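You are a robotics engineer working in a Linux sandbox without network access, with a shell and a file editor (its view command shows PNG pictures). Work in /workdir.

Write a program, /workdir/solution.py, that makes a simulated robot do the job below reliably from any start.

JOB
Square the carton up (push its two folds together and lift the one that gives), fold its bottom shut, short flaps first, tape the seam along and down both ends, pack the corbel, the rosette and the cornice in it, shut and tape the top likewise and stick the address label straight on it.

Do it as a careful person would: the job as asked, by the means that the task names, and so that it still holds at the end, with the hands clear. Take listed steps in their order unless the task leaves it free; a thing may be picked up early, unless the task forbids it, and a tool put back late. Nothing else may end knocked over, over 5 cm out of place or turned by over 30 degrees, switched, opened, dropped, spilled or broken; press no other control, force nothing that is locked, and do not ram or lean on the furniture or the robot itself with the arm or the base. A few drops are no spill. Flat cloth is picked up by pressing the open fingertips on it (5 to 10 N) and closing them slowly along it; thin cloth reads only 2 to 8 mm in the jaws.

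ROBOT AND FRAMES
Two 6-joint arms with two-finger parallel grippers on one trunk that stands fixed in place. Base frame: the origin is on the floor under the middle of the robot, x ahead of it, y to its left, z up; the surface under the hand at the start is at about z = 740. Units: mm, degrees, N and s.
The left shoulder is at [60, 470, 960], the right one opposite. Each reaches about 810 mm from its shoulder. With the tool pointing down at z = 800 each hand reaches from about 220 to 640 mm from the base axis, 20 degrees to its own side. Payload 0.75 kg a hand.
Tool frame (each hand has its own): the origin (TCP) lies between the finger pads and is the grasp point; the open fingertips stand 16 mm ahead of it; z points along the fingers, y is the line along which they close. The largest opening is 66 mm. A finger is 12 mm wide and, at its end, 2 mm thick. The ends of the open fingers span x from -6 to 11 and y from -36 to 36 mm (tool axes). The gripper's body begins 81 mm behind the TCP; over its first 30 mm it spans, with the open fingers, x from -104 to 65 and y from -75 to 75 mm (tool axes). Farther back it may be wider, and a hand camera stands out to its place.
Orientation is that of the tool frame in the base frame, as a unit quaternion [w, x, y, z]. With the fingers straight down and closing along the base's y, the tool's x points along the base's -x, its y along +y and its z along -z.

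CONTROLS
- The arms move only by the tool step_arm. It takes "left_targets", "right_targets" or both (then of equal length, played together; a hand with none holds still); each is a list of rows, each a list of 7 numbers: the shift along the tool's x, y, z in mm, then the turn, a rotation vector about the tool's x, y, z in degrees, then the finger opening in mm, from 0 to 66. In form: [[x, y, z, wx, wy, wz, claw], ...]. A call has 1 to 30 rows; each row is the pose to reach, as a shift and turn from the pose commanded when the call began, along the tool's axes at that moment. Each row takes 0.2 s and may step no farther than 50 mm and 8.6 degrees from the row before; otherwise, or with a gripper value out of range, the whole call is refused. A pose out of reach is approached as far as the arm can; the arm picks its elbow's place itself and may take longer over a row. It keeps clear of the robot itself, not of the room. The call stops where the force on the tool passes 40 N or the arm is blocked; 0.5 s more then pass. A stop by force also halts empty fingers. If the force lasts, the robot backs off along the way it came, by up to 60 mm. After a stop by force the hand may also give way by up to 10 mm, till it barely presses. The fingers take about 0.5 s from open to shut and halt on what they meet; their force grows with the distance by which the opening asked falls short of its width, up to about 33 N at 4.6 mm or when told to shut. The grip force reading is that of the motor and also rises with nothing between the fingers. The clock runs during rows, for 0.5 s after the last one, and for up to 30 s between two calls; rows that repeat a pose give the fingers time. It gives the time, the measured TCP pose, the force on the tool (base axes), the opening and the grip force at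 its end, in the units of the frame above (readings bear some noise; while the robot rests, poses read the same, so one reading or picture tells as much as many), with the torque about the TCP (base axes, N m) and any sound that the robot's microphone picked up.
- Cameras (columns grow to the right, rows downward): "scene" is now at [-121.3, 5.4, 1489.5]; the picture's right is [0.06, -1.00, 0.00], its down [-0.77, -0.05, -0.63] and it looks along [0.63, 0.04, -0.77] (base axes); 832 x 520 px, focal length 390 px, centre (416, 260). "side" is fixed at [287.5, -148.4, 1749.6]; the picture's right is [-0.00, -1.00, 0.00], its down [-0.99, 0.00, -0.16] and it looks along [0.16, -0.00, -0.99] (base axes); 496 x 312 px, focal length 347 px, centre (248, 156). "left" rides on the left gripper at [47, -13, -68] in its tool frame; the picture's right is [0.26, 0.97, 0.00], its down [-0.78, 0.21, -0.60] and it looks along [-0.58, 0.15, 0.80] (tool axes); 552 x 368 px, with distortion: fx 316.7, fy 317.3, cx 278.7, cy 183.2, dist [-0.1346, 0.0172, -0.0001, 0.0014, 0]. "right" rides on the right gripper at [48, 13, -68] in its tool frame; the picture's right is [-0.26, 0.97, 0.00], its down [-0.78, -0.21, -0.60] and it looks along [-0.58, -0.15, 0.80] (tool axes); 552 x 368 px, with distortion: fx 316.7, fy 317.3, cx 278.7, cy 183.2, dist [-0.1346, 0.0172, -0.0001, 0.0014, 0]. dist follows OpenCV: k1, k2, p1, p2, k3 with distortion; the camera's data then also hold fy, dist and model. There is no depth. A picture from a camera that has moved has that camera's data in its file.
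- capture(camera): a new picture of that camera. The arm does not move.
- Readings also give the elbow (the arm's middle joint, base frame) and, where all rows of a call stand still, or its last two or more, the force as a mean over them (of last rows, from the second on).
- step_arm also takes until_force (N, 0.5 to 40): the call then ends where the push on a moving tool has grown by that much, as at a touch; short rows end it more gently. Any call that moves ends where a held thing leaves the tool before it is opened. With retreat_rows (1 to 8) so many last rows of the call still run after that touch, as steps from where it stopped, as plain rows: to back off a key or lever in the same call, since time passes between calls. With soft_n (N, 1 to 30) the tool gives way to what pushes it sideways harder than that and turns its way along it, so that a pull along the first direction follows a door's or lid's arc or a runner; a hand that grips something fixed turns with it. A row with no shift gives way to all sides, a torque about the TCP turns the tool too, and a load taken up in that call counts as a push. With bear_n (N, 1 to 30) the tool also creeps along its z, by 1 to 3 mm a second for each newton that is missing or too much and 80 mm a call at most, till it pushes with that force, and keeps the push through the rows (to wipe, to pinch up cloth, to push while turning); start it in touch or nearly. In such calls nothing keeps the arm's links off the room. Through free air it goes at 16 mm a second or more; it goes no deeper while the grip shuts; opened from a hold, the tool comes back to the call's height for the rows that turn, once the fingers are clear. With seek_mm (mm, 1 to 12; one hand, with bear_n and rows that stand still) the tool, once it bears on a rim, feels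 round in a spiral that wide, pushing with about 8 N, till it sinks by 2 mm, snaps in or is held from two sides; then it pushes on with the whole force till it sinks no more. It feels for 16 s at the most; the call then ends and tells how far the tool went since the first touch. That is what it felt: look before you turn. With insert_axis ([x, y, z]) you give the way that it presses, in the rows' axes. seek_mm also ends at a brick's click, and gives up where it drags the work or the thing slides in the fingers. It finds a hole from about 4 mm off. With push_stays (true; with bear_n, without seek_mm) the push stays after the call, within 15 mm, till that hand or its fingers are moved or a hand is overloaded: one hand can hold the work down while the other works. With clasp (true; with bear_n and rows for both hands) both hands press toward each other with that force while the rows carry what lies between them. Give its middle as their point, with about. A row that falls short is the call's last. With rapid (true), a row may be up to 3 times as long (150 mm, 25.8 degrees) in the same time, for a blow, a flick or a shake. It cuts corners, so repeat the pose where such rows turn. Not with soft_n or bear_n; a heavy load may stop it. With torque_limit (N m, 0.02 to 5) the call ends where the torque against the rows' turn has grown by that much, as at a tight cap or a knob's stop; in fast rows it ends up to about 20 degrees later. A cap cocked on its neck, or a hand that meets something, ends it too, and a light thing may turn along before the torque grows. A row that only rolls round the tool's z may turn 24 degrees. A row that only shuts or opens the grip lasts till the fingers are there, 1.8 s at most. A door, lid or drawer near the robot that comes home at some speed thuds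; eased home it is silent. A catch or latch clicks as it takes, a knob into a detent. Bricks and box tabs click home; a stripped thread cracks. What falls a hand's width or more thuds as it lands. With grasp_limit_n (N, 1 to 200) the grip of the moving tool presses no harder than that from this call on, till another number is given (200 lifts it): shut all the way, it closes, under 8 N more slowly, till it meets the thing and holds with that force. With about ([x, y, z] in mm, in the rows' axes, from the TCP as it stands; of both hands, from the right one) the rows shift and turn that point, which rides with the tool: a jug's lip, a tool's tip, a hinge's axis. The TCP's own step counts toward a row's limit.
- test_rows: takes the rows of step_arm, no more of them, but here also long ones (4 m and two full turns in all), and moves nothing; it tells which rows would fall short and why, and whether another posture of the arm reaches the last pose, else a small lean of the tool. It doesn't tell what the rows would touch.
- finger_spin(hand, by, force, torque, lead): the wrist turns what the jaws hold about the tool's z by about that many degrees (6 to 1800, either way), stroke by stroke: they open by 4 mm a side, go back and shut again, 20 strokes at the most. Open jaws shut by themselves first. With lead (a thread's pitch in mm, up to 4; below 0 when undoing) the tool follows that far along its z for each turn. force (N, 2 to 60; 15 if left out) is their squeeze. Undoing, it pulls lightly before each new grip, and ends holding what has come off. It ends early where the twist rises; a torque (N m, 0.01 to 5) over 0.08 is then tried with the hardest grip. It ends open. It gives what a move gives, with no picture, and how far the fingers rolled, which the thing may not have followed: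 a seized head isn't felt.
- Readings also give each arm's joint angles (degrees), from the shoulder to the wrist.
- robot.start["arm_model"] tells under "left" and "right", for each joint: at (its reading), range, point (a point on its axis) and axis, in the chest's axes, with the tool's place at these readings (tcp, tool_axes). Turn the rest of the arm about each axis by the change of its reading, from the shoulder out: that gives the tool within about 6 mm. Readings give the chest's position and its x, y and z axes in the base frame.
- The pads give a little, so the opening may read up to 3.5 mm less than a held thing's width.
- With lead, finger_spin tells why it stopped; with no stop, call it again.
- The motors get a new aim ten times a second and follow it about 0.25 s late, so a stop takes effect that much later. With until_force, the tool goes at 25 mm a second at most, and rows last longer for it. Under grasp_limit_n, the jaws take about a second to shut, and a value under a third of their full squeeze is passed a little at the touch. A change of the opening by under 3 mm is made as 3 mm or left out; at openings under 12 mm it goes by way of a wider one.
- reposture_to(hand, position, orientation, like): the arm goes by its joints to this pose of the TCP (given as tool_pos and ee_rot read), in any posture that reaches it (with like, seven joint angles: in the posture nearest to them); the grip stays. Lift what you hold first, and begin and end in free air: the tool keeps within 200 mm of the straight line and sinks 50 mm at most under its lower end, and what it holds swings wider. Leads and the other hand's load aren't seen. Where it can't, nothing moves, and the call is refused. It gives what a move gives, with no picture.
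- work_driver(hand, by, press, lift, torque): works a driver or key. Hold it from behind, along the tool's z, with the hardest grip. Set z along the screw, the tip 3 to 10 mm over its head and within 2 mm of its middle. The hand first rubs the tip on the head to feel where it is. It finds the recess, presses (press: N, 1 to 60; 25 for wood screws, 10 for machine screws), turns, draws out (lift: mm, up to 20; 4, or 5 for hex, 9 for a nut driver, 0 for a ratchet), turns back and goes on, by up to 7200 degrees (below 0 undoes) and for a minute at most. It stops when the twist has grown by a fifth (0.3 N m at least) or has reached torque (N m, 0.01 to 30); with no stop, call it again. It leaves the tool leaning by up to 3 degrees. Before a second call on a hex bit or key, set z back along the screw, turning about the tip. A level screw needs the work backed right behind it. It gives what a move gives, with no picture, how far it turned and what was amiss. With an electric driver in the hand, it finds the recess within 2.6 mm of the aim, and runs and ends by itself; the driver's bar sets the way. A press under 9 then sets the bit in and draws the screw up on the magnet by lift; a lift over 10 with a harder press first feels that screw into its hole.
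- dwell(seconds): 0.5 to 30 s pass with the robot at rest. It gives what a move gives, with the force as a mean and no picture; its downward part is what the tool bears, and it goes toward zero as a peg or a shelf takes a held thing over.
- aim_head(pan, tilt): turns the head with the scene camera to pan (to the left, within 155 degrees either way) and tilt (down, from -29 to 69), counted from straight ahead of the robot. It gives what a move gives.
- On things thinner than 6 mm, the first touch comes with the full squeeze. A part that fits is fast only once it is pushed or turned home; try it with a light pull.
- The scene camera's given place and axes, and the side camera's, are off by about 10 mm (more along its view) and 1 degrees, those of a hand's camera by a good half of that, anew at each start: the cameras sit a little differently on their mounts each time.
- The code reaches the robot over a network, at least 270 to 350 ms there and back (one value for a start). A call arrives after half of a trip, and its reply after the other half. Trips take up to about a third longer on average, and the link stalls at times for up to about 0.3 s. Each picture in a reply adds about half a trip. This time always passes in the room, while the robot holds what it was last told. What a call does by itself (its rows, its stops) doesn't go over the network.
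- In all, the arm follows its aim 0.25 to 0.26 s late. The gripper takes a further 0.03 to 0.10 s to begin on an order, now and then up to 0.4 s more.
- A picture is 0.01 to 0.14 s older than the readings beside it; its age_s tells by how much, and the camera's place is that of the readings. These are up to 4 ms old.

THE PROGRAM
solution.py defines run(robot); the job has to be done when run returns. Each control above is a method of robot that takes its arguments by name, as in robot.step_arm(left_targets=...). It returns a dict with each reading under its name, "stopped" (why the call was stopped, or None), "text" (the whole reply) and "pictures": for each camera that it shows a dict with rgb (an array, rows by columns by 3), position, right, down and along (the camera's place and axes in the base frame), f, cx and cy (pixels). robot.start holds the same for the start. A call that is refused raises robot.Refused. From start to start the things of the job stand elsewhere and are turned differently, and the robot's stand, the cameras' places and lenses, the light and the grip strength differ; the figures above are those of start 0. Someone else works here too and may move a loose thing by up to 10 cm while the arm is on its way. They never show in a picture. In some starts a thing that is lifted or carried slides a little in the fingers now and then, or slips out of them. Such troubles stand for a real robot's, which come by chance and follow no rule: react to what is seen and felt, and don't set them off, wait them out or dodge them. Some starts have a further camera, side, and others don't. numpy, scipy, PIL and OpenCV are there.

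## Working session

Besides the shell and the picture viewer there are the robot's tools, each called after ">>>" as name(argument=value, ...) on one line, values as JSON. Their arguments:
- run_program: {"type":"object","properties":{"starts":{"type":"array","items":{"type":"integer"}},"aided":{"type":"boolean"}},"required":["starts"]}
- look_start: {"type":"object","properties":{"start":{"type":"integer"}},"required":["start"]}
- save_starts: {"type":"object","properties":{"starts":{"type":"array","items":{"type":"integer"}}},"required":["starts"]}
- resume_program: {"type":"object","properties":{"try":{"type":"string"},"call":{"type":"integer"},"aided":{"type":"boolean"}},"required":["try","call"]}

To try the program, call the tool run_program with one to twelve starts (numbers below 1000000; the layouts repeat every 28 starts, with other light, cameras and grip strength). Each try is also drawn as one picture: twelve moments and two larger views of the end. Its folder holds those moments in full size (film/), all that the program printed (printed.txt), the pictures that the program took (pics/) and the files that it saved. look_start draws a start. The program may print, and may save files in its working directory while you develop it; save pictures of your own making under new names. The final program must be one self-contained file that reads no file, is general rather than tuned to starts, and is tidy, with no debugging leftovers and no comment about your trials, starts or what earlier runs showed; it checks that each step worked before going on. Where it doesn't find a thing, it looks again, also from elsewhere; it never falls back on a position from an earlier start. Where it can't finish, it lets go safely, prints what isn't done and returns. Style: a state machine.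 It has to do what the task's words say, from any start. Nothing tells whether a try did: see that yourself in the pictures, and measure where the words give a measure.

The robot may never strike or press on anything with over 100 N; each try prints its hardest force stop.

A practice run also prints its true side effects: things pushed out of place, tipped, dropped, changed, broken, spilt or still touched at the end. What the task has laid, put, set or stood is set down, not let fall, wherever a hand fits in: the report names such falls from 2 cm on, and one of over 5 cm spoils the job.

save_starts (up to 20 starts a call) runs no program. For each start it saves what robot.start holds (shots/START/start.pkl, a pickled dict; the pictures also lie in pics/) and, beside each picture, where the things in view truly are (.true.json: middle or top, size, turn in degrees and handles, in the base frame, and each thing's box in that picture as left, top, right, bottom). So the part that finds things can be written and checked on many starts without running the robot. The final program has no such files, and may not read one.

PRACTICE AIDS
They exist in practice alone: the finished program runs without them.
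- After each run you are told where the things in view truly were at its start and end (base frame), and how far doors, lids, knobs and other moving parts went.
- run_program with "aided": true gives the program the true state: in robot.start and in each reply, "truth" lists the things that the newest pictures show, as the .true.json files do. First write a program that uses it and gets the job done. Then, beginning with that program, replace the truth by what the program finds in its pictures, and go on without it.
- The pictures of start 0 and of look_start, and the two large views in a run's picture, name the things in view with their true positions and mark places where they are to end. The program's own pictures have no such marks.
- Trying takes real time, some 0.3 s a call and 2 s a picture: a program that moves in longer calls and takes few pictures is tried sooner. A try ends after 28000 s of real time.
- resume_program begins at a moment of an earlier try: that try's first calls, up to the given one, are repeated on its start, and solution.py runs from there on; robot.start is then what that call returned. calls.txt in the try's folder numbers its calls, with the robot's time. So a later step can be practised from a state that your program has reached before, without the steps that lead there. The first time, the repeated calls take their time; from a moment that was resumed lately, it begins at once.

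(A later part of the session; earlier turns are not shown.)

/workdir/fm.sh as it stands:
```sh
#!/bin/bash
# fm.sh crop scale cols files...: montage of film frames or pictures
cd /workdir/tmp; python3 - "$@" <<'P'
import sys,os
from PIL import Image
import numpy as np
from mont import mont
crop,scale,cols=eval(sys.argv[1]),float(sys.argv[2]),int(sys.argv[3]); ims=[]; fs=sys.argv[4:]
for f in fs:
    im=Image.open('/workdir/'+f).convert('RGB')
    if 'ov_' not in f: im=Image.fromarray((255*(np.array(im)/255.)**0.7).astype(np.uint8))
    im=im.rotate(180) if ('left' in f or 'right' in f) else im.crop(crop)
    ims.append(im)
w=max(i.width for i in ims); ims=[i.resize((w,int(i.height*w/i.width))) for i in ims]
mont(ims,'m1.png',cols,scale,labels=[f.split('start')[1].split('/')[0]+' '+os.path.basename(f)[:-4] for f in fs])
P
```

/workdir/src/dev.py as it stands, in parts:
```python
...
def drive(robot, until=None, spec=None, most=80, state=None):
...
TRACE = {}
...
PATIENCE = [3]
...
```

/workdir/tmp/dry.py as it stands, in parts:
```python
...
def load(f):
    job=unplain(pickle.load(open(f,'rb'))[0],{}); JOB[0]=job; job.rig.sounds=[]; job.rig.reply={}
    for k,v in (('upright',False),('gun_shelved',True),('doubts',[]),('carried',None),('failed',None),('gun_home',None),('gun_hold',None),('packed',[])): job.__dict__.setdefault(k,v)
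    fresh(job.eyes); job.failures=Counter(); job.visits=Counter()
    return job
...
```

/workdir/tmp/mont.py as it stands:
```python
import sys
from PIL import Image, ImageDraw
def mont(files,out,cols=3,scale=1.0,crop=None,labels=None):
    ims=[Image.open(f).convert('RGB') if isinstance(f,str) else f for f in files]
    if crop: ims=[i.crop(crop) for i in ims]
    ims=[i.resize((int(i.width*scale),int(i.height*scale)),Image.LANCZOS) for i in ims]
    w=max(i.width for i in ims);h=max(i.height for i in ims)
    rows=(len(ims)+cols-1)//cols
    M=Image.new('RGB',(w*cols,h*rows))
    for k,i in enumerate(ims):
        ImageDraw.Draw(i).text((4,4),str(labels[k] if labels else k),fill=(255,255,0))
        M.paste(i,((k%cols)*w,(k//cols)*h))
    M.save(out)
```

```bash
cd /workdir; for k in 6 22; do echo "## $k"; a=$(grep -E "^== .* fold_top" runs/083_start$k/log.txt | head -1 | cut -d' ' -f2); b=$(grep TROUBLE runs/083_start$k/log.txt | head -1| cut -d' ' -f2); awk -v a=$a -v b=$b '$1>=a && $1<=b' runs/083_start$k/trace.txt | cut -c1-170; awk -v a=$a -v b=$b '($1>=a-14 && $1<=b) || ($1=="end" && $2==b)' runs/083_start$k/log.txt | grep -E "carton|end" | cut -c1-170;  done
```

```text
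## 6
459 hold_at:1635 pinch_wall:1622  r w(5 -76 115) e(-2 -1 -3) P(0 0 0) F(-1 10 0) o66  
461 hold_at:1635 pinch_wall:1624  r w(5 -76 85) e(0 0 -1) P(0 0 0) F(-1 2 4) o66  
462 hold_at:1635 pinch_wall:1625  r w(5 -76 -10) e(-2 -1 -1) P(0 0 0) F(0 1 4) o50  
463 hold_at:1635 pinch_wall:1626 op2.4 r w(5 -76 -10) e(-3 -1 -1) P(0 0 0) F(0 1 6) o2  
464 fold_top:2054 crease:1661  l w(-184 0 57) e(0 2 2) P(0 0 0) F(1 -1 4) o66  
465 fold_top:2054 crease:1662  l w(-167 0 37) e(-1 3 0) P(0 0 0) F(-9 3 1) o66  
467 fold_top:2054 crease:1662 settled l w(-167 0 37) e(1 0 -1) P(0 0 0) F(8 -3 -2) o66  
468 fold_top:2054 crease:1666  l w(-109 0 22) e(2 3 1) P(2 0 -2) F(-16 5 3) o65 r w(5 -76 -10) e(-2 -2 -1) P(-1 0 0) F(1 -2 5) o2  
469 fold_top:2054 crease:1666  l w(-93 0 -10) e(4 4 1) P(0 0 -2) F(-8 4 6) o66 r w(5 -76 -10) e(-2 -1 -1) P(-1 0 0) F(1 -1 6) o2  
470 fold_top:2054 crease:1668  l w(-96 0 -35) e(8 3 12) P(0 0 -2) F(0 1 15) o65 r w(5 -76 -10) e(-2 -1 -2) P(0 0 0) F(1 -4 5) o2  
471 fold_top:2054 crease:1669 op43.2 l w(-96 0 -35) e(11 2 13) P(0 0 -2) F(0 0 14) o43  
472 hold_far_end:2044 let_go:1674 op49.6 r w(5 -76 -10) e(-3 -1 -3) P(0 0 0) F(0 2 3) o50  
473 hold_far_end:2044 let_go:1675  r w(136 -76 95) e(-1 -3 -3) P(0 0 0) F(-2 -8 -2) o50  
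474 fold_top:2055 hold_far_end:2045  r w(133 -76 52) e(-2 0 -2) P(0 0 0) F(1 1 4) o50  
475 fold_top:2055 hold_far_end:2049  l w(-96 0 -35) e(8 2 12) P(3 0 0) F(-7 2 11) o34 r w(90 -76 45) e(0 -2 -1) P(-3 0 -2) F(5 8 2) o50  
476 fold_top:2055 hold_far_end:2049  l w(-96 0 -35) e(9 2 12) P(2 0 0) F(-13 4 10) o34 r w(72 -76 27) e(2 -3 -5) P(-2 0 -3) F(3 2 7) o50  
477 fold_top:2055 hold_far_end:2049  l w(-96 0 -35) e(9 2 12) P(0 0 0) F(-9 3 9) o34 r w(68 -76 -6) e(1 -3 -4) P(0 0 -4) F(2 2 7) o50  
478 fold_top:2055 hold_far_end:2050 op2.4 r w(68 -76 -6) e(0 -5 -5) P(0 0 -4) F(0 -1 7) o2  
479 fold_top:2056 let_go:1674 op65.6 l w(-96 0 -35) e(6 1 7) P(0 0 0) F(1 0 6) o66  
480 fold_top:2056 let_go:1675  l w(-180 0 70) e(5 1 -1) P(0 0 0) F(13 -4 -1) o66  
483 fold_long_flaps:1733 fold_far_flap:1697  l w(-35 130 95) e(2 1 4) P(0 0 0) F(1 0 2) o66  
484 fold_long_flaps:1733 fold_far_flap:1697 settled l w(-35 130 95) e(0 2 -3) P(0 0 0) F(14 1 0) o66  
486 fold_long_flaps:1733 fold_far_flap:1699  l w(-35 105 60) e(1 0 4) P(0 0 0) F(2 0 4) o0  
487 fold_long_flaps:1733 fold_far_flap:1699 settled l w(-35 105 60) e(0 1 -1) P(0 0 0) F(0 0 4) o0  
488 fold_long_flaps:1733 fold_far_flap:1703  l w(-35 65 57) e(2 18 -2) P(0 -5 -1) F(-11 10 4) o0  
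489 fold_long_flaps:1733 fold_far_flap:1703  l w(-35 51 52) e(5 28 1) P(0 -7 -4) F(-12 12 11) o0  
490 fold_long_flaps:1733 fold_far_flap:1703  l w(-35 39 43) e(7 36 -1) P(0 -6 -6) F(1 13 16) o0  
491 fold_long_flaps:1733 fold_far_flap:1703  l w(-35 30 32) e(2 39 -17) P(0 -4 -8) F(1 12 13) o0  
492 fold_long_flaps:1733 fold_far_flap:1703  l w(-35 22 5) e(1 50 -12) P(0 0 -9) F(-8 11 26) o0  
493 fold_long_flaps:1733 fold_far_flap:1706  l w(-35 22 5) e(2 50 -12) P(0 0 -10) F(-4 11 26) o0  
494 fold_long_flaps:1736 let_go:1674 op46.8 r w(64 -74 -6) e(8 -15 -8) P(0 0 0) F(2 -17 15) o47  
495 fold_long_flaps:1736 let_go:1675  r w(50 -82 50) e(1 -1 0) P(0 0 0) F(0 0 -6) o50  
496 fold_long_flaps:1737 fold_near_flap:1715  r w(60 -68 52) e(-2 -2 -2) P(0 0 0) F(-1 -9 0) o50  
497 fold_long_flaps:1737 fold_near_flap:1719  r w(60 -34 45) e(15 -8 0) P(0 2 -1) F(4 -27 14) o54  
498 fold_long_flaps:1737 fold_near_flap:1719  r w(60 -14 28) e(25 -13 -1) P(0 1 -2) F(5 -30 20) o54  
  446 s carton ok q0.68 n102 at(379 -130 791) h-48 tw(8 -12 3 0 0 -9) err(-8 2 1) 2 c(330 -184 790) y130.0 t90 L=88 b[90? 90 90 90] t[-0 -6 0 0] 
  460 r carton ok q0.54 n55 at(379 -131 791) h-49 tw(3 -7 0 -1 0 -1) err(-8 1 1) 1 c(331 -184 790) y130.0 t90 L=88 b[90 90 90 90?] t[-0 -6 0 0] 
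  481 s carton ok q0.71 n70 at(380 -136 791) h-49 tw(1 -6 0 0 0 0) err(-2 -2 1) 1 c(326 -186 790) y130.0 t90 L=87 b[90 90? 90 90] t[102 68 0 0] 
  485 l carton NO q0.48 n29 at(380 -136 791) h-49 tw(0 3 -4 0 0 0) err(-2 -2 1) 1 c(326 -186 790) y130.0 t90 L=87 b[90 90 90 90] t[102 68 0 0] 
  end 502 c(356 -208 790) y151.0 t90 L=91 b[90 90? 90 90] t[78 68 4 6] 
## 22
442 hold_at:1635 pinch_wall:1622  r w(5 -76 115) e(-2 -1 -2) P(0 0 0) F(-1 10 1) o66  
444 hold_at:1635 pinch_wall:1624  r w(5 -77 85) e(-1 -1 -1) P(0 0 0) F(1 1 4) o66  
445 hold_at:1635 pinch_wall:1625  r w(5 -77 -10) e(0 0 1) P(0 0 0) F(1 1 4) o50  
446 hold_at:1635 pinch_wall:1626 op2.8 r w(5 -77 -10) e(1 -1 -1) P(0 0 0) F(1 0 6) o3  
448 fold_top:2054 crease:1661  l w(-184 0 57) e(5 2 3) P(0 0 0) F(2 -1 4) o66  
449 fold_top:2054 crease:1661 settled l w(-184 0 57) e(1 2 -2) P(0 0 0) F(11 -3 -1) o66  
450 fold_top:2054 crease:1662  l w(-167 0 37) e(2 3 0) P(0 0 0) F(-10 2 0) o66  
452 fold_top:2054 crease:1662 settled l w(-167 0 37) e(-1 0 -1) P(0 0 0) F(-1 0 2) o66  
453 fold_top:2054 crease:1666  l w(-109 0 22) e(-1 6 0) P(2 0 -2) F(-19 3 2) o65 r w(5 -77 -10) e(2 -1 -1) P(-1 0 0) F(2 -3 4) o3  
454 fold_top:2054 crease:1666  l w(-93 0 -10) e(2 6 2) P(0 0 -2) F(-15 3 9) o66 r w(5 -77 -10) e(2 -1 -1) P(-1 0 0) F(3 -2 3) o3  
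455 fold_top:2054 crease:1668  l w(-96 0 -35) e(4 5 3) P(0 0 -2) F(2 -1 7) o66 r w(5 -77 -10) e(2 -1 -1) P(0 0 0) F(0 -3 5) o3  
456 fold_top:2054 crease:1669 op16.2 l w(-96 0 -35) e(2 5 -1) P(0 0 -2) F(-10 1 4) o16  
457 hold_far_end:2044 let_go:1674 op49.6 r w(5 -77 -10) e(3 -1 -1) P(0 0 0) F(-1 0 -1) o50  
458 hold_far_end:2044 let_go:1675  r w(136 -76 95) e(-2 -1 -1) P(0 0 0) F(-2 -9 -3) o50  
459 fold_top:2055 hold_far_end:2045  r w(133 -76 52) e(-1 0 -1) P(0 0 0) F(1 1 4) o50  
460 fold_top:2055 hold_far_end:2049  l w(-96 0 -35) e(2 6 -1) P(3 0 0) F(-16 2 0) o17 r w(90 -76 45) e(0 -2 -1) P(-3 0 -2) F(5 3 2) o50  
461 fold_top:2055 hold_far_end:2049  l w(-96 0 -35) e(3 6 -1) P(2 0 0) F(3 0 4) o17 r w(72 -77 27) e(3 -3 -6) P(-2 0 -3) F(3 2 7) o50  
462 fold_top:2055 hold_far_end:2049  l w(-96 0 -35) e(2 6 -1) P(0 0 0) F(4 0 4) o17 r w(68 -76 -6) e(0 -3 -5) P(0 0 -4) F(0 2 8) o50  
463 fold_top:2055 hold_far_end:2050 op2.4 r w(68 -76 -6) e(0 -5 -7) P(0 0 -4) F(1 1 7) o2  
464 fold_top:2056 let_go:1674 op66.0 l w(-96 0 -35) e(2 5 -1) P(0 0 0) F(5 0 3) o66  
465 fold_top:2056 let_go:1675  l w(-180 0 70) e(2 2 1) P(0 0 0) F(14 -3 -1) o66  
468 fold_long_flaps:1733 fold_far_flap:1697  l w(-35 130 95) e(0 2 6) P(0 0 0) F(2 0 4) o66  
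469 fold_long_flaps:1733 fold_far_flap:1697 settled l w(-35 130 95) e(1 1 -1) P(0 0 0) F(-8 -1 1) o66  
471 fold_long_flaps:1733 fold_far_flap:1699  l w(-35 105 60) e(1 -1 1) P(0 0 0) F(2 0 5) o0  
472 fold_long_flaps:1733 fold_far_flap:1699 settled l w(-35 105 60) e(1 1 -1) P(0 0 0) F(3 0 -2) o0  
473 fold_long_flaps:1733 fold_far_flap:1703  l w(-35 65 57) e(-2 6 -5) P(0 -5 -1) F(12 7 1) o0  
474 fold_long_flaps:1733 fold_far_flap:1703  l w(-35 51 52) e(1 19 -2) P(0 -5 -3) F(-5 8 6) o0  
475 fold_long_flaps:1733 fold_far_flap:1703  l w(-35 39 43) e(-1 29 -12) P(0 -6 -6) F(2 11 12) o0  
476 fold_long_flaps:1733 fold_far_flap:1703  l w(-35 30 32) e(-1 44 -17) P(0 -5 -8) F(4 12 12) o0  
477 fold_long_flaps:1733 fold_far_flap:1703  l w(-35 22 5) e(2 53 2) P(0 0 -9) F(-15 10 29) o0  
478 fold_long_flaps:1733 fold_far_flap:1706  l w(-35 22 5) e(3 53 2) P(0 0 -10) F(-10 10 33) o0  
479 fold_long_flaps:1736 let_go:1674 op49.9 r w(65 -73 -6) e(1 -7 -9) P(0 0 0) F(0 -7 5) o50  
480 fold_long_flaps:1736 let_go:1675  r w(50 -80 50) e(1 1 0) P(0 0 0) F(0 1 -4) o50  
481 fold_long_flaps:1737 fold_near_flap:1715  r w(60 -66 52) e(-2 -1 -1) P(0 0 0) F(0 -9 -1) o50  
482 fold_long_flaps:1737 fold_near_flap:1719  r w(60 -31 45) e(7 -7 0) P(0 2 -1) F(2 -27 10) o53  
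  432 s carton ok q0.69 n131 at(412 -125 792) h-50 tw(3 -3 2 0 0 0) err(2 -4 2) -0 c(353 -173 790) y130.0 t90 L=87 b[90? 90 90 90] t[-0 0 1 -1] 
  443 r carton ok q0.62 n31 at(413 -126 792) h-50 tw(6 -6 4 0 -1 0) err(2 -5 2) -0 c(354 -173 790) y130.0 t90 L=87 b[90 90 90 90?] t[-0 0 1 -1] 
  466 s carton ok q0.67 n91 at(414 -131 792) h-52 tw(1 -6 0 0 0 -1) err(4 -4 2) 0 c(352 -177 790) y128.0 t90 L=87 b[90 90? 90 90] t[101 96 0 -1] 
  470 l carton NO q0.36 n20 at(414 -131 792) h-52 tw(-1 -5 4 -1 1 1) err(4 -4 2) 0 c(352 -177 790) y128.0 t90 L=87 b[90 90 90 90] t[101 96 0 -1] 
  end 486 c(385 -190 790) y145.0 t90 L=90 b[90 90? 90 90] t[71 96 4 9] 
```

```bash
cd /workdir; for k in 1; do grep -E "fold_far_flap:170[36]|hold_far_end:20(49|50)|fold_top:2054 crease:166[89]" runs/083_start$k/trace.txt | cut -c1-170; done; grep -E "^  5[0-4][0-9] . carton" runs/083_start1/log.txt | cut -c1-170;  ./fm.sh "(330,170,630,370)" 0.66 3 runs/083_start22/pics/*466*scene.png runs/083_start22/pics/*470*left.png runs/083_start22/pics/*486*scene.png runs/083_start6/pics/*481*scene.png runs/083_start6/pics/*485*left.png runs/083_start6/pics/*502*scene.png || ls runs/083_start22/pics | tail
```

```text
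216 fold_long_flaps:1733 fold_far_flap:1703  l w(-60 65 57) e(1 9 -1) P(0 -5 -1) F(-14 9 2) o0  
217 fold_long_flaps:1733 fold_far_flap:1703  l w(-60 51 52) e(2 7 -3) P(0 -5 -3) F(-9 9 3) o0  
218 fold_long_flaps:1733 fold_far_flap:1703  l w(-60 39 43) e(2 7 -7) P(0 -5 -5) F(-3 7 6) o0  
219 fold_long_flaps:1733 fold_far_flap:1703  l w(-60 30 32) e(0 8 -16) P(0 -4 -7) F(3 4 9) o0  
220 fold_long_flaps:1733 fold_far_flap:1703  l w(-60 22 5) e(3 14 4) P(0 0 -9) F(-8 7 33) o0  
221 fold_long_flaps:1733 fold_far_flap:1706  l w(-60 22 5) e(3 14 4) P(0 0 -10) F(-11 7 33) o0  
510 fold_top:2054 crease:1668  l w(-96 0 -35) e(4 5 3) P(0 0 -2) F(3 -1 7) o66 r w(5 -76 -10) e(4 -4 0) P(0 0 0) F(0 7 0) o3  
512 fold_top:2054 crease:1669  l w(-96 0 -35) e(0 6 -1) P(0 0 -2) F(-13 8 -1) o15 r w(5 -76 -10) e(1 -3 -1) P(0 0 0) F(-1 -13 5) o3  
512 fold_top:2054 crease:1669 op14.6 l w(-96 0 -35) e(0 6 -1) P(0 0 -2) F(-13 8 -1) o15  
517 fold_top:2055 hold_far_end:2049  l w(-96 0 -35) e(3 2 3) P(3 0 0) F(-3 2 -3) o15 r w(90 -77 45) e(0 -2 2) P(-3 0 -2) F(7 11 1) o50  
518 fold_top:2055 hold_far_end:2049  l w(-96 0 -35) e(3 1 3) P(2 0 0) F(-5 2 -4) o15 r w(72 -77 27) e(1 -2 -3) P(-2 0 -3) F(4 2 6) o50  
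519 fold_top:2055 hold_far_end:2049  l w(-96 0 -35) e(1 1 0) P(0 0 0) F(3 -1 -4) o14 r w(68 -76 -6) e(-1 -3 -3) P(0 0 -4) F(1 3 8) o51  
520 fold_top:2055 hold_far_end:2050 op2.8 r w(68 -76 -6) e(3 -6 -6) P(0 0 -4) F(2 -2 7) o3  
534 fold_long_flaps:1733 fold_far_flap:1703  l w(-35 65 57) e(2 11 -2) P(0 -5 -1) F(-14 10 3) o0  
535 fold_long_flaps:1733 fold_far_flap:1703  l w(-35 51 52) e(1 6 -5) P(0 -6 -3) F(-9 8 5) o0  
536 fold_long_flaps:1733 fold_far_flap:1703  l w(-35 39 43) e(1 5 -9) P(0 -5 -5) F(-6 7 7) o0  
537 fold_long_flaps:1733 fold_far_flap:1703  l w(-35 30 32) e(0 7 -13) P(0 -4 -7) F(1 5 7) o0  
538 fold_long_flaps:1733 fold_far_flap:1703  l w(-35 22 5) e(2 13 2) P(0 0 -9) F(-14 8 31) o0  
539 fold_long_flaps:1733 fold_far_flap:1706  l w(-35 22 5) e(3 13 2) P(0 0 -10) F(-10 6 31) o0  
  523 s carton ok q0.64 n72 at(375 -130 791) h-39 tw(-2 -6 0 0 0 2) err(-5 0 1) 1 c(333 -191 790) y140.0 t90 L=87 b[90 90? 90 90] t[106 98 -2 0] 
  529 l carton NO q0.40 n30 at(375 -130 791) h-39 tw(9 -1 0 -1 0 0) err(-5 0 1) 1 c(333 -191 790) y140.0 t90 L=87 b[90 90 90 90] t[106 98 -2 0] 
551_scene.json
551_scene.png
555_scene.json
555_scene.png
556_left.json
556_left.png
557_right.json
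557_right.png
558_scene.json
558_scene.pngTraceback (most recent call last):
  File "<stdin>", line 7, in <module>
    fp = builtins.open(filename, "rb")
FileNotFoundError: [Errno 2] No such file or directory: '/workdir/runs/083_start22/pics/*466*scene.png'
```

```bash
cd /workdir; ls runs/083_start22/pics/*.png | sed 's/.*\///' | tr '\n' ' ' | tail -c 500; echo; ls runs/083_start6/pics/*.png | sed 's/.*\///' | tr '\n' ' ' | tail -c 500; echo;  ls runs/083_start22/ov* runs/083_start6/ov* | sed 's/runs.083_start//' | grep -E "04[6-9]|05" | tr '\n' ' '
```

```text
g 353_right.png 355_scene.png 359_left.png 362_right.png 370_scene.png 388_scene.png 396_right.png 405_scene.png 408_scene.png 411_right.png 414_right.png 424_scene.png 437_right.png 440_right.png 451_scene.png 462_right.png 467_right.png 478_scene.png 489_right.png 513_scene.png 517_left.png 531_left.png 532_right.png 533_scene.png 541_scene.png 542_left.png 543_right.png 544_scene.png 548_scene.png 549_left.png 550_right.png 551_scene.png 555_scene.png 556_left.png 557_right.png 558_scene.png 
g 352_right.png 355_scene.png 358_left.png 361_right.png 371_scene.png 388_scene.png 396_right.png 409_scene.png 412_scene.png 416_right.png 419_right.png 431_scene.png 446_right.png 449_right.png 460_scene.png 476_right.png 479_right.png 492_scene.png 506_right.png 528_scene.png 532_left.png 547_left.png 548_right.png 549_scene.png 558_scene.png 559_left.png 560_right.png 561_scene.png 565_scene.png 566_left.png 567_right.png 568_scene.png 572_scene.png 573_left.png 574_right.png 575_scene.png 
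22/ov_0054_left.jpg 22/ov_0057_left.jpg 22/ov_0059_left.jpg 22/ov_0466_scene.jpg 22/ov_0470_left.jpg 22/ov_0494_scene.jpg 22/ov_0501_scene.jpg 22/ov_0508_scene.jpg 6/ov_0056_left.jpg 6/ov_0305_right.jpg 6/ov_0405_right.jpg 6/ov_0460_right.jpg 6/ov_0481_scene.jpg 6/ov_0485_left.jpg 6/ov_0511_scene.jpg 6/ov_0518_scene.jpg 6/ov_0525_scene.jpg 
```

```bash
cd /workdir; ./fm.sh "(330,170,630,370)" 0.7 3 runs/083_start22/pics/513_scene.png runs/083_start22/pics/531_left.png runs/083_start22/pics/533_scene.png runs/083_start6/pics/528_scene.png runs/083_start6/pics/547_left.png runs/083_start6/pics/549_scene.png
```

```text
(no output)
```

View /workdir/tmp/m1.png

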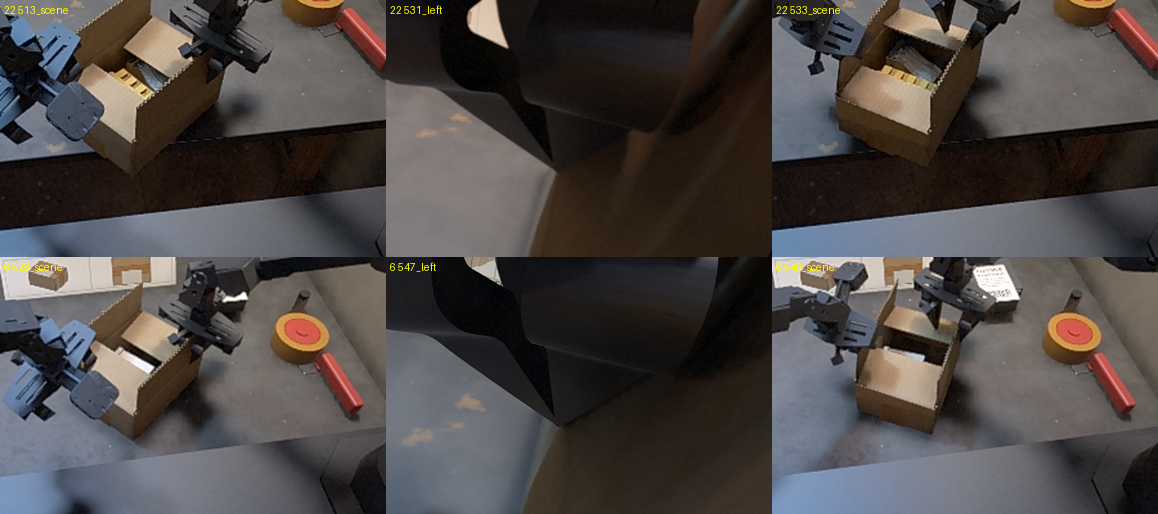

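```bash
cd /workdir; echo; grep -h -o -E "b\[[0-9]+\?? [0-9]+\?? -?[0-9]\?? -?[0-9]\??\]" runs/08[13]_start*/log.txt | tr -d '?' | sort | uniq | awk '{gsub(/b\[/,""); if($1>60) printf "%s/%s ",$1,$2}'; echo; grep -h -E "crease:[0-9]+ op" runs/08[13]_start*/trace.txt | awk '{printf "%s ", $4}'
```

```text
100/0 104/0 104/0 104/1 104/1 105/0 106/0 124/0 126/0 129/0 130/0 131/0 134/0 147/0 149/0 83/105 84/103 84/103 84/105 86/102 87/96 90/97 91/97 92/96 92/96 92/97 92/97 95/96 95/97 
op14.6 op15.7 op15.7 op16.5 op16.5 op16.2 op15.7 op16.6 op16.3 op16.8 op14.8 op17.0 op14.8 op14.8 op16.3 op16.8 op15.2 op16.6 op14.6 op15.8 op15.8 op17.2 op14.5 op15.1 op16.6 op16.2 op15.0 op16.2 op17.2 op16.8 op43.2 
```

```bash
cd /workdir; cat src/shapes.py; grep -n -A22 "^def finger_solids" src/*.py | cut -d- -f3- | head -60; grep -n "^BODY\|^OPEN_F\|^def fingers_at" -A4 src/*.py | cut -d- -f3- | head -30; grep -h -o -E "t\[[0-9]+\?? [0-9]+\?? -?[0-9]\?? -?[0-9]\??\]" runs/0[78]*_start*/log.txt | tr -d '?' | sort | uniq | awk '{gsub(/t\[/,""); if($1>60) printf "%s/%s ",$1,$2}'
```

```text
WARM, PALE, PINK, DARK = (1.0, 0.0, -0.8), (0.5, 0.3, 0.2), (1.2, -0.6, -0.3), (-0.33, -0.34, -0.33)


def finger_solids(opening, grow=0.0, length=70.0):
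    def ring(side, d):
        x0, x1 = -1.75 - 0.354 * d - grow, 7.78 + 0.203 * d + grow
        inner, outer = opening / 2 - 1.09 + 0.096 * d - grow, opening / 2 + 0.4 + 0.43 * d + grow
        return [(x, side * y, 16.0 - d) for x, y in ((x0, inner), (x1, inner), (x1, outer), (x0, outer))]
    return [Solid(ring(side, -grow), ring(side, length)) for side in (-1, 1)]


def extruded(profile, y):
    return Solid(*[[(x, side, z) for x, z in profile] for side in y])


CORBEL = Shape([block((-42.5, -34), (-24, 24), (0, 50)),
                extruded([(-34, 0), (-5, 0), (-5, 37), (-17, 46.5), (-26, 46), (-34, 42)], (-21, 21)),
                extruded([(-5, 0), (10, 0), (10, 28), (-5, 37)], (-21, 21)),
                extruded([(10, 0), (42.5, 0), (42.5, 19), (30, 24), (10, 28)], (-21, 21))], PALE, doubt=0.6)
CORNICE = Shape([block((-55, 55), (-22, 22), (0, 18.5)), block((-54.5, 54.5), (5, 22), (18.5, 34))]
                + [block((x - 6.5, x + 6.5), (-14.5, 5), (18.5, 29)) for x in range(-42, 43, 21)], WARM)
ROSETTE = Shape([block((-26, 26), (-26, 26), (0, 21))], PINK)
FLAT = Shape([block((-48, 48), (-30, 181.5), (0, 3)), block((-124, 124), (-27, 177), (0, 3)),
              block((-120, 120), (-177, -33), (0, 3)), block((-44, 44), (30, 181.5), (6, 9)),
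              block((-120, 120), (33, 178), (6, 9)), block((-48, 48), (-180.5, 30), (7.5, 10.5)),
              block((-124, 124), (-177, 28), (7.5, 10.5))], WARM, 0.3)
LABEL = Shape([block((-38, 38), (-57, 57), (-0.3, 0))], PALE, 0.0)
FEEDER = block((-62, 62), (-36, 88), (-75, -2))
HANDLE = [(24, -16), (38, -16), (42, -12), (42, 12), (38, 16), (24, 16), (20, 12), (20, -12)]
GUN = Shape([drum(-104.5, 58, 54, (-24, 24), 24), Solid(*[[(x, y, z) for y, z in HANDLE] for x in (-296, -164)]),
             drum(0, 0, 12, (-24, 24), 10)], (1.0, -0.4, -0.6), 0.4, 0.3)
ITEMS = {"corbel": CORBEL, "rosette": ROSETTE, "cornice": CORNICE}
ROBOT_DECK = block((-130, 190), (-700, 700), (790, DECK - 1))
UPRIGHT, SHUT = (0, 0, 0, 0), (90, 90, 90, 90)


def carton(upper, lower, skew=0.0):
    """The opened carton about its middle. For each end, the angles of its flaps at -s, +s, +n and -n."""
    solids = []
    for k, (heading, out, wide, high) in enumerate(((180, 105, 75, 44), (0, 105, 75, 44), (90, 75, 105, 48), (-90, 75, 105, 48))):
        wall = pose(out * vec(*cs(heading), 0), turn(EZ, heading))
        solids.append(block((-1.5, 1.5), (-wide - 1.5, wide + 1.5), (-high, high)).moved(wall))
        for end, angle in ((1, upper[k]), (-1, lower[k])):
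            flap = block((-1.5, 1.5), (3 - wide, wide - 3), (0, 76 * end))
            solids.append(flap.moved(wall @ pose(end * high * EZ, turn(EY, -end * angle))))
    shear = np.eye(4)
    shear[:2, 1] = cs(skew)[::-1]
    return Shape([s.moved(shear) for s in solids], WARM, 0.5, 0.3)


def arm_solids(arm, grow=7.0):
    joints = forward(arm.hand, arm.q)[1]
    boxes = (((-22, 22), (-75, 75), (-135, -81)), ((-105, 0), (-25, 25), (-149, -98)),
             ((0, 65), (-28, 28), (-100, -59)), ((-35, 35), (-38, 38), (-233, -135)))
    hand = [block(*[(a - grow, b + grow) for a, b in box]) for box in boxes] + finger_solids(arm.opening, 0.6 * grow, 95.0)
    return [rod(joints[0] - 130 * EZ, joints[0], 63 + grow), rod(joints[0], joints[2], 68 + grow),
            rod(joints[2], joints[3], 48 + grow)] + [s.moved(arm.at) for s in hand]
src/shapes.py:6:def finger_solids(opening, grow=0.0, length=70.0):
    def ring(side, d):
        x0, x1 = -1.75 - 0.354 * d - grow, 7.78 + 0.203 * d + grow
        inner, outer = opening / 2 - 1.09 + 0.096 * d - grow, opening / 2 + 0.4 + 0.43 * d + grow
        return [(x, side * y, 16.0 - d) for x, y in ((x0, inner), (x1, inner), (x1, outer), (x0, outer))]
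    return [Solid(ring(side, -grow), ring(side, length)) for side in (-1, 1)]


def extruded(profile, y):
    return Solid(*[[(x, side, z) for x, z in profile] for side in y])


CORBEL = Shape([block((-42.5, -34), (-24, 24), (0, 50)),
                extruded([(-34, 0), (-5, 0), (-5, 37), (-17, 46.5), (-26, 46), (-34, 42)], (-21, 21)),
                extruded([(-5, 0), (10, 0), (10, 28), (-5, 37)], (-21, 21)),
                extruded([(10, 0), (42.5, 0), (42.5, 19), (30, 24), (10, 28)], (-21, 21))], PALE, doubt=0.6)
CORNICE = Shape([block((-55, 55), (-22, 22), (0, 18.5)), block((-54.5, 54.5), (5, 22), (18.5, 34))]
                + [block((x - 6.5, x + 6.5), (-14.5, 5), (18.5, 29)) for x in range(-42, 43, 21)], WARM)
ROSETTE = Shape([block((-26, 26), (-26, 26), (0, 21))], PINK)
FLAT = Shape([block((-48, 48), (-30, 181.5), (0, 3)), block((-124, 124), (-27, 177), (0, 3)),
              block((-120, 120), (-177, -33), (0, 3)), block((-44, 44), (30, 181.5), (6, 9)),
              block((-120, 120), (33, 178), (6, 9)), block((-48, 48), (-180.5, 30), (7.5, 10.5)),
              block((-124, 124), (-177, 28), (7.5, 10.5))], WARM, 0.3)
75, 75), (-135, -81)), lattice((-104, -66), (-24, 24), (-137, -98)),
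                  lattice((28, 65), (-28, 28), (-100, -81)), lattice((40, 54), (-21, 21), (-75, -61)),
                  lattice((-32, 32), (-32, 32), (-225, -135), 32.0)])


src/space.py:48:def fingers_at(opening):
    """Points on the outer corners of both fingers, in the tool frame."""
    return np.array([(a * (6 + 0.3 * d), b * (opening / 2 + 2 + 0.27 * d), 16.0 - d)
                     for d in (0, 8, 16, 30, 45, 60, 80) for a in (-1, 0, 1) for b in (-1, 1)])


src/space.py:54:OPEN_FINGERS = fingers_at(66)


def clearance(points, solids):
    """For each set of points, its least distance from the solids."""
101/96 102/68 105/98 106/98 106/98 115/95 70/96 71/96 78/68 84/98 
```

```bash
cd /workdir; python3 - <<'E'
import pickle,glob
p,cam,free,t=pickle.load(open('runs/083_start6/eye_0481.pkl','rb'))
for k,v in t.items():
    if 'carton' in k and ('top' in k or 'wall' in k or k=='carton') or k in('corbel','rosette','cornice'): print(k,{a:b for a,b in v.items() if a in('centre','size','yaw','tilt','now','range','foot_top_z','n')})
E
sed -n '/^class Frame/,/^def [a-z]*(/p' src/space.py; grep -n "^def swing" -A6 src/*.py
```

```text
carton {'centre': [326.0, -186.0, 790.0], 'size': [210.0, 96.0, 4.0], 'yaw': 130.0, 'tilt': 90, 'foot_top_z': [742.0, 838.0], 'n': 481}
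corbel {'centre': [404.0, -122.0, 767.0], 'size': [85.0, 48.0, 50.0], 'yaw': -134.0, 'tilt': 90, 'foot_top_z': [743.0, 792.0], 'n': 481}
rosette {'centre': [370.0, -86.0, 758.0], 'size': [52.0, 52.0, 22.0], 'yaw': -39.0, 'tilt': 0, 'foot_top_z': [747.0, 769.0], 'n': 481}
cornice {'centre': [347.0, -118.0, 786.0], 'size': [110.0, 44.0, 34.0], 'yaw': -127.0, 'tilt': 2, 'foot_top_z': [767.0, 804.0], 'n': 481}
carton back wall {'centre': [439.0, -82.0, 790.0], 'now': 92.6, 'n': 481}
carton left wall {'centre': [451.0, -216.0, 790.0], 'now': 87.4, 'n': 481}
carton back top flap {'centre': [439.0, -82.0, 876.0], 'now': 0.2, 'n': 481}
carton left top flap {'centre': [426.0, -188.0, 826.0], 'now': 101.6, 'n': 481}
carton front top flap {'centre': [326.0, -186.0, 876.0], 'now': 0.2, 'n': 481}
carton right wall {'centre': [313.0, -52.0, 790.0], 'now': 87.4, 'n': 481}
carton right top flap {'centre': [337.0, -78.0, 849.0], 'now': 67.5, 'n': 481}
class Frame:
    """Coordinates on a thing: s along its heading, n to the left of that, z up from a level on it."""

    def __init__(self, foot, level=0.0):
        self.heading = heading_of(foot)
        self.T = placed(*(foot[:3, 3] + level * EZ), self.heading)

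    def point(self, s, n, z):
        return apply(self.T, vec(s, n, z))

    def vector(self, s, n, z):
        return self.T[:3, :3] @ vec(s, n, z)

    def tip(self, s, n, z, heading=0.0, lean=0.0, roll=0.0, tilt=0.0):
        """Fingertips at a point; a tilt tips the fingers to the left of their heading."""
        h = self.heading + heading
        return tip(self.point(s, n, z), turn(vec(*cs(h), 0), tilt) @ aim(h, lean, roll))
src/space.py:62:def swing(angle, radius, off):
src/space.py-63-    """How far inward of its hinge and how high a point is that stands off the outer face of a folding flap."""
src/space.py-64-    c, s = cs(angle)
src/space.py-65-    return radius * s - off * c, radius * c + off * s
src/space.py-66-
src/space.py-67-
src/space.py-68-class Frame:
```

```bash
cd /workdir; grep -E "^== .*fold_top" runs/083_start22/log.txt; (cd src_083; cat kin.py cam.py space.py fit.py shapes.py rig.py eyes.py ways.py job.py job2.py job3.py dev.py) > solution.py; cat >> solution.py <<'E'
def run(robot):
    for k in ('hold_far_end','fold_far_flap'): TRACE[k]=('scene','side') if 'side' in robot.start['pictures'] else ('scene',)
    PATIENCE[0]=0
    drive(robot, until='tape', spec='083')
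E
python3 -m py_compile solution.py
```

```text
== 441 t886 fold_top
```

>>> resume_program(try="runs/083_start22", call=441, aided=true)

```text
start 22: the program ran to its end; ended at 978 s after 62 calls; force stops 1, the hardest at 40 N; side effects: sample carton back is still touched; sample carton left top is still touched; sample carton back top is still touched; sample carton front top is still touched; picture: runs/084_start22/film.png
truly, at the start (base frame, mm): carton middle [445.0, -141.0, 742.0], turned -90.0 degrees; corbel middle [458.0, 19.0, 765.0], turned -23.0 degrees; carton inside top [403.0, -141.0, 818.0], turned -90.0 degrees; rosette middle [444.0, 149.0, 751.0], turned -45.0 degrees; cornice middle [637.0, 111.0, 757.0], turned 123.0 degrees; address label middle [712.0, -310.0, 815.0], turned -97.0 degrees; carton back bottom flap middle [359.0, -291.0, 751.0], turned to 0.0 degrees (shut 90.0, open 0.0); carton left bottom flap middle [362.0, -111.0, 748.0], turned to 0.0 degrees (shut 90.0, open 0.0); carton front bottom flap middle [358.0, -141.0, 742.0], turned to 0.0 degrees (shut 90.0, open 0.0); carton back wall middle [445.0, -291.0, 751.0], turned to 178.0 degrees (shut 90.0, open 0.0); brass wing nut middle [470.0, 228.0, 750.0], turned -90.0 degrees; carton left wall middle [445.0, -111.0, 748.0], turned to 2.0 degrees (shut 90.0, open 0.0); carton back top flap middle [532.0, -290.0, 751.0], turned to 0.0 degrees (shut 90.0, open 0.0); cheek block middle [460.0, 298.0, 760.0], turned -90.0 degrees; brass wing nut middle [540.0, 228.0, 750.0], turned -90.0 degrees; carton left top flap middle [527.0, -110.0, 748.0], turned to 0.0 degrees (shut 90.0, open 0.0)
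truly, at the end (base frame, mm): carton middle [393.0, -193.0, 790.0], turned 148.0 degrees; corbel middle [484.0, -139.0, 772.0], turned -125.0 degrees; carton inside top [434.0, -128.0, 748.0], turned 148.0 degrees; rosette middle [429.0, -101.0, 757.0], turned -119.0 degrees; cornice middle [432.0, -124.0, 784.0], turned 57.0 degrees; address label middle [712.0, -310.0, 815.0], turned -97.0 degrees; carton back top flap middle [469.0, -68.0, 875.0], turned to 11.4 degrees (shut 90.0, open 0.0); carton front top flap middle [394.0, -192.0, 876.0], turned to 2.1 degrees (shut 90.0, open 0.0); carton left top flap middle [492.0, -164.0, 843.0], turned to 77.1 degrees (shut 90.0, open 0.0); carton back wall middle [473.0, -61.0, 790.0], turned to 90.7 degrees (shut 90.0, open 0.0); carton right top flap middle [374.0, -91.0, 830.0], turned to 96.5 degrees (shut 90.0, open 0.0); carton left wall middle [524.0, -183.0, 790.0], turned to 89.3 degrees (shut 90.0, open 0.0); carton back bottom flap middle [453.0, -94.0, 742.0], turned to 90.0 degrees (shut 90.0, open 0.0); carton right wall middle [342.0, -71.0, 790.0], turned to 89.3 degrees (shut 90.0, open 0.0); carton left bottom flap middle [491.0, -163.0, 745.0], turned to 89.7 degrees (shut 90.0, open 0.0); carton front bottom flap middle [413.0, -160.0, 742.0], turned to 90.0 degrees (shut 90.0, open 0.0)
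truly, parts that move: carton back bottom flap turns from 90 (shut) to 0 (open) degrees: 0 at the start, -1.6 to 90.5 on the way, 90 at the end; carton left bottom flap turns from 90 (shut) to 0 (open) degrees: 0 at the start, 0 to 163 on the way, 89.7 at the end; carton front bottom flap turns from 90 (shut) to 0 (open) degrees: 0 at the start, -4.8 to 90.4 on the way, 90 at the end; carton back wall turns from 90 (shut) to 0 (open) degrees: 178 at the start, 88.7 to 178 on the way, 90.7 at the end; carton left wall turns from 90 (shut) to 0 (open) degrees: 2 at the start, 2 to 91.3 on the way, 89.3 at the end; carton back top flap turns from 90 (shut) to 0 (open) degrees: 0 at the start, -3 to 27 on the way, 11.4 at the end; carton left top flap turns from 90 (shut) to 0 (open) degrees: 0 at the start, 0 to 104.4 on the way, 77.1 at the end; carton front top flap turns from 90 (shut) to 0 (open) degrees: 0 at the start, -4.3 to 7.7 on the way, 2.1 at the end
```

```bash
cd /workdir; grep -E "hold_far_end|fold_far_flap" runs/084_start22/trace.txt | sed -E 's/fold_long_flaps:[0-9]+ //; s/b\[[^]]*\]//' | cut -c1-200 | tail -14; ls runs/084_start22/pics | grep png | tr '\n' ' '
```

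```text
464 fold_top:2055 hold_far_end:2049  l w(-96 0 -35) e(2 6 -2) P(3 0 0) F(-14 2 0) o17 r w(90 -76 45) e(0 -2 -2) P(-3 0 -2) F(5 6 4) o50  c(349 -176 790) y127.0 t90 L=87  t[32 0? 0 -1] 
466 fold_top:2055 hold_far_end:2049  l w(-96 0 -35) e(2 6 -2) P(2 0 0) F(-9 2 1) o17 r w(72 -76 27) e(4 -3 -5) P(-2 0 -3) F(4 0 6) o49  c(349 -176 790) y127.0 t90 L=87  t[59 0? 0 -1] 
468 fold_top:2055 hold_far_end:2049  l w(-96 0 -35) e(2 6 -2) P(0 0 0) F(-4 2 2) o17 r w(68 -76 -6) e(0 -3 -4) P(0 0 -4) F(0 1 8) o50  c(349 -176 790) y127.0 t90 L=87  t[99 0? 0 -1] 
470 fold_top:2055 hold_far_end:2050 op2.4 r w(68 -76 -6) e(1 -4 -6) P(0 0 -4) F(0 -1 7) o2  c(352 -176 790) y128.0 t90 L=87  t[101 0? 0 -1] 
475 fold_far_flap:1697  l w(-35 130 95) e(0 2 6) P(0 0 0) F(3 0 4) o66  
476 fold_far_flap:1697 settled l w(-35 130 95) e(0 1 -1) P(0 0 0) F(-5 -1 1) o66  
479 fold_far_flap:1699  l w(-35 105 60) e(1 1 5) P(0 0 0) F(3 0 5) o0  c(352 -176 790) y128.0 t90 L=87  t[101 97 0 -1] 
481 fold_far_flap:1699 settled l w(-35 105 60) e(1 1 -1) P(0 0 0) F(3 1 4) o0  c(352 -176 790) y128.0 t90 L=87  t[101 97 0 -1] 
483 fold_far_flap:1703  l w(-35 65 57) e(-2 7 -4) P(0 -5 -1) F(9 7 1) o0  c(351 -178 790) y130.0 t90 L=87  t[101 97 0 17] 
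485 fold_far_flap:1703  l w(-35 51 52) e(0 20 -5) P(0 -5 -3) F(-7 6 7) o0  c(350 -178 790) y130.0 t90 L=87  t[101 97 0 19] 
487 fold_far_flap:1703  l w(-35 39 43) e(-1 29 -12) P(0 -6 -6) F(-1 11 12) o0  c(349 -180 790) y131.0 t90 L=87  t[101 97 0 27] 
489 fold_far_flap:1703  l w(-35 30 32) e(-1 43 -15) P(0 -5 -8) F(3 12 13) o0  c(347 -182 790) y133.0 t90 L=87  t[100 97 0 18] 
491 fold_far_flap:1703  l w(-35 22 5) e(2 53 2) P(0 0 -9) F(-12 11 28) o0  c(348 -183 790) y133.0 t90 L=87  t[100 97 0 20] 
493 fold_far_flap:1706  l w(-35 22 5) e(3 53 2) P(0 0 -10) F(-11 10 33) o0  c(348 -183 790) y133.0 t90 L=88  t[100 97 0 20] 
497_right.png 513_scene.png 515_scene.png 517_scene.png 519_scene.png 521_scene.png 523_scene.png 525_scene.png 528_scene.png 532_left.png 534_scene.png 536_scene.png 538_scene.png 540_scene.png 542_scene.png 544_scene.png 546_scene.png 548_scene.png 555_left.png 556_right.png 557_scene.png 
```

```bash
cd /workdir; tail -12 runs/084_start22/log.txt | cut -c1-220; ./fm.sh "(330,150,630,350)" 1.25 3 runs/084_start22/pics/{536,538,540}_scene.png; tail -32 runs/084_start22/calls.txt | head -14 | cut -c1-260
```

```text
resumed /workdir/runs/083_start22/mark_0441.pkl
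  443 r carton ok q0.61 n30 at(413 -126 792) h-50 tw(6 -6 4 0 -1 0) err(2 -5 2) -0 c(354 -173 790) y130.0 t90 L=87 b[90 90 90 90] t[-0 0? 1 -1] 
  473 s carton ok q0.66 n90 at(414 -131 792) h-51 tw(1 -5 0 0 0 -1) err(4 -5 2) 1 c(352 -176 790) y128.0 t90 L=87 b[90 90? 90 90] t[101 97 0 -1] 
  477 l carton NO q0.35 n20 at(414 -131 792) h-51 tw(-1 -5 4 -1 1 0) err(4 -5 2) 1 c(352 -176 790) y128.0 t90 L=87 b[90 90 90 90] t[101 97 0 -1] 
   STOP 499 ['stopped in row 4 (right hand): the force on the tool passed its limit at 40 N (the readings are'] fold_top:2058 fold_long_flaps:1737 fold_near_flap:1719
  end 502 c(393 -193 790) y148.0 t90 L=89 b[90 90? 90 90] t[77 96 2 11] 
TROUBLE 502 fold_top Trouble('a move was stopped (stopped in row 4 (right hand): the force on the tool passed its limit at 40 N (the readings are from after the stop))') fold_top:2058 fold_long_flaps:1737 fold_near_flap:
== 503 t978 recover
END recover {'fold_top': 1} []
bias scene [ 4.3 -4.7  0.2 -1.1 -0.6  0. ] left [ 8.1 -5.2 -1.9  2.6 -3.8 -7.5] right [ 4.3 -5.9  3.7  1.6  0.   0. ] cpu 6
472 938.2 s step_arm
473 938.5 s capture
474 944.0 s step_arm
475 948.4 s step_arm
476 949.7 s step_arm
477 950.0 s capture
478 951.7 s step_arm
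479 952.0 s capture
480 953.4 s step_arm
481 953.7 s capture
482 955.6 s step_arm
483 956.0 s capture
484 957.3 s step_arm
485 957.6 s capture
```

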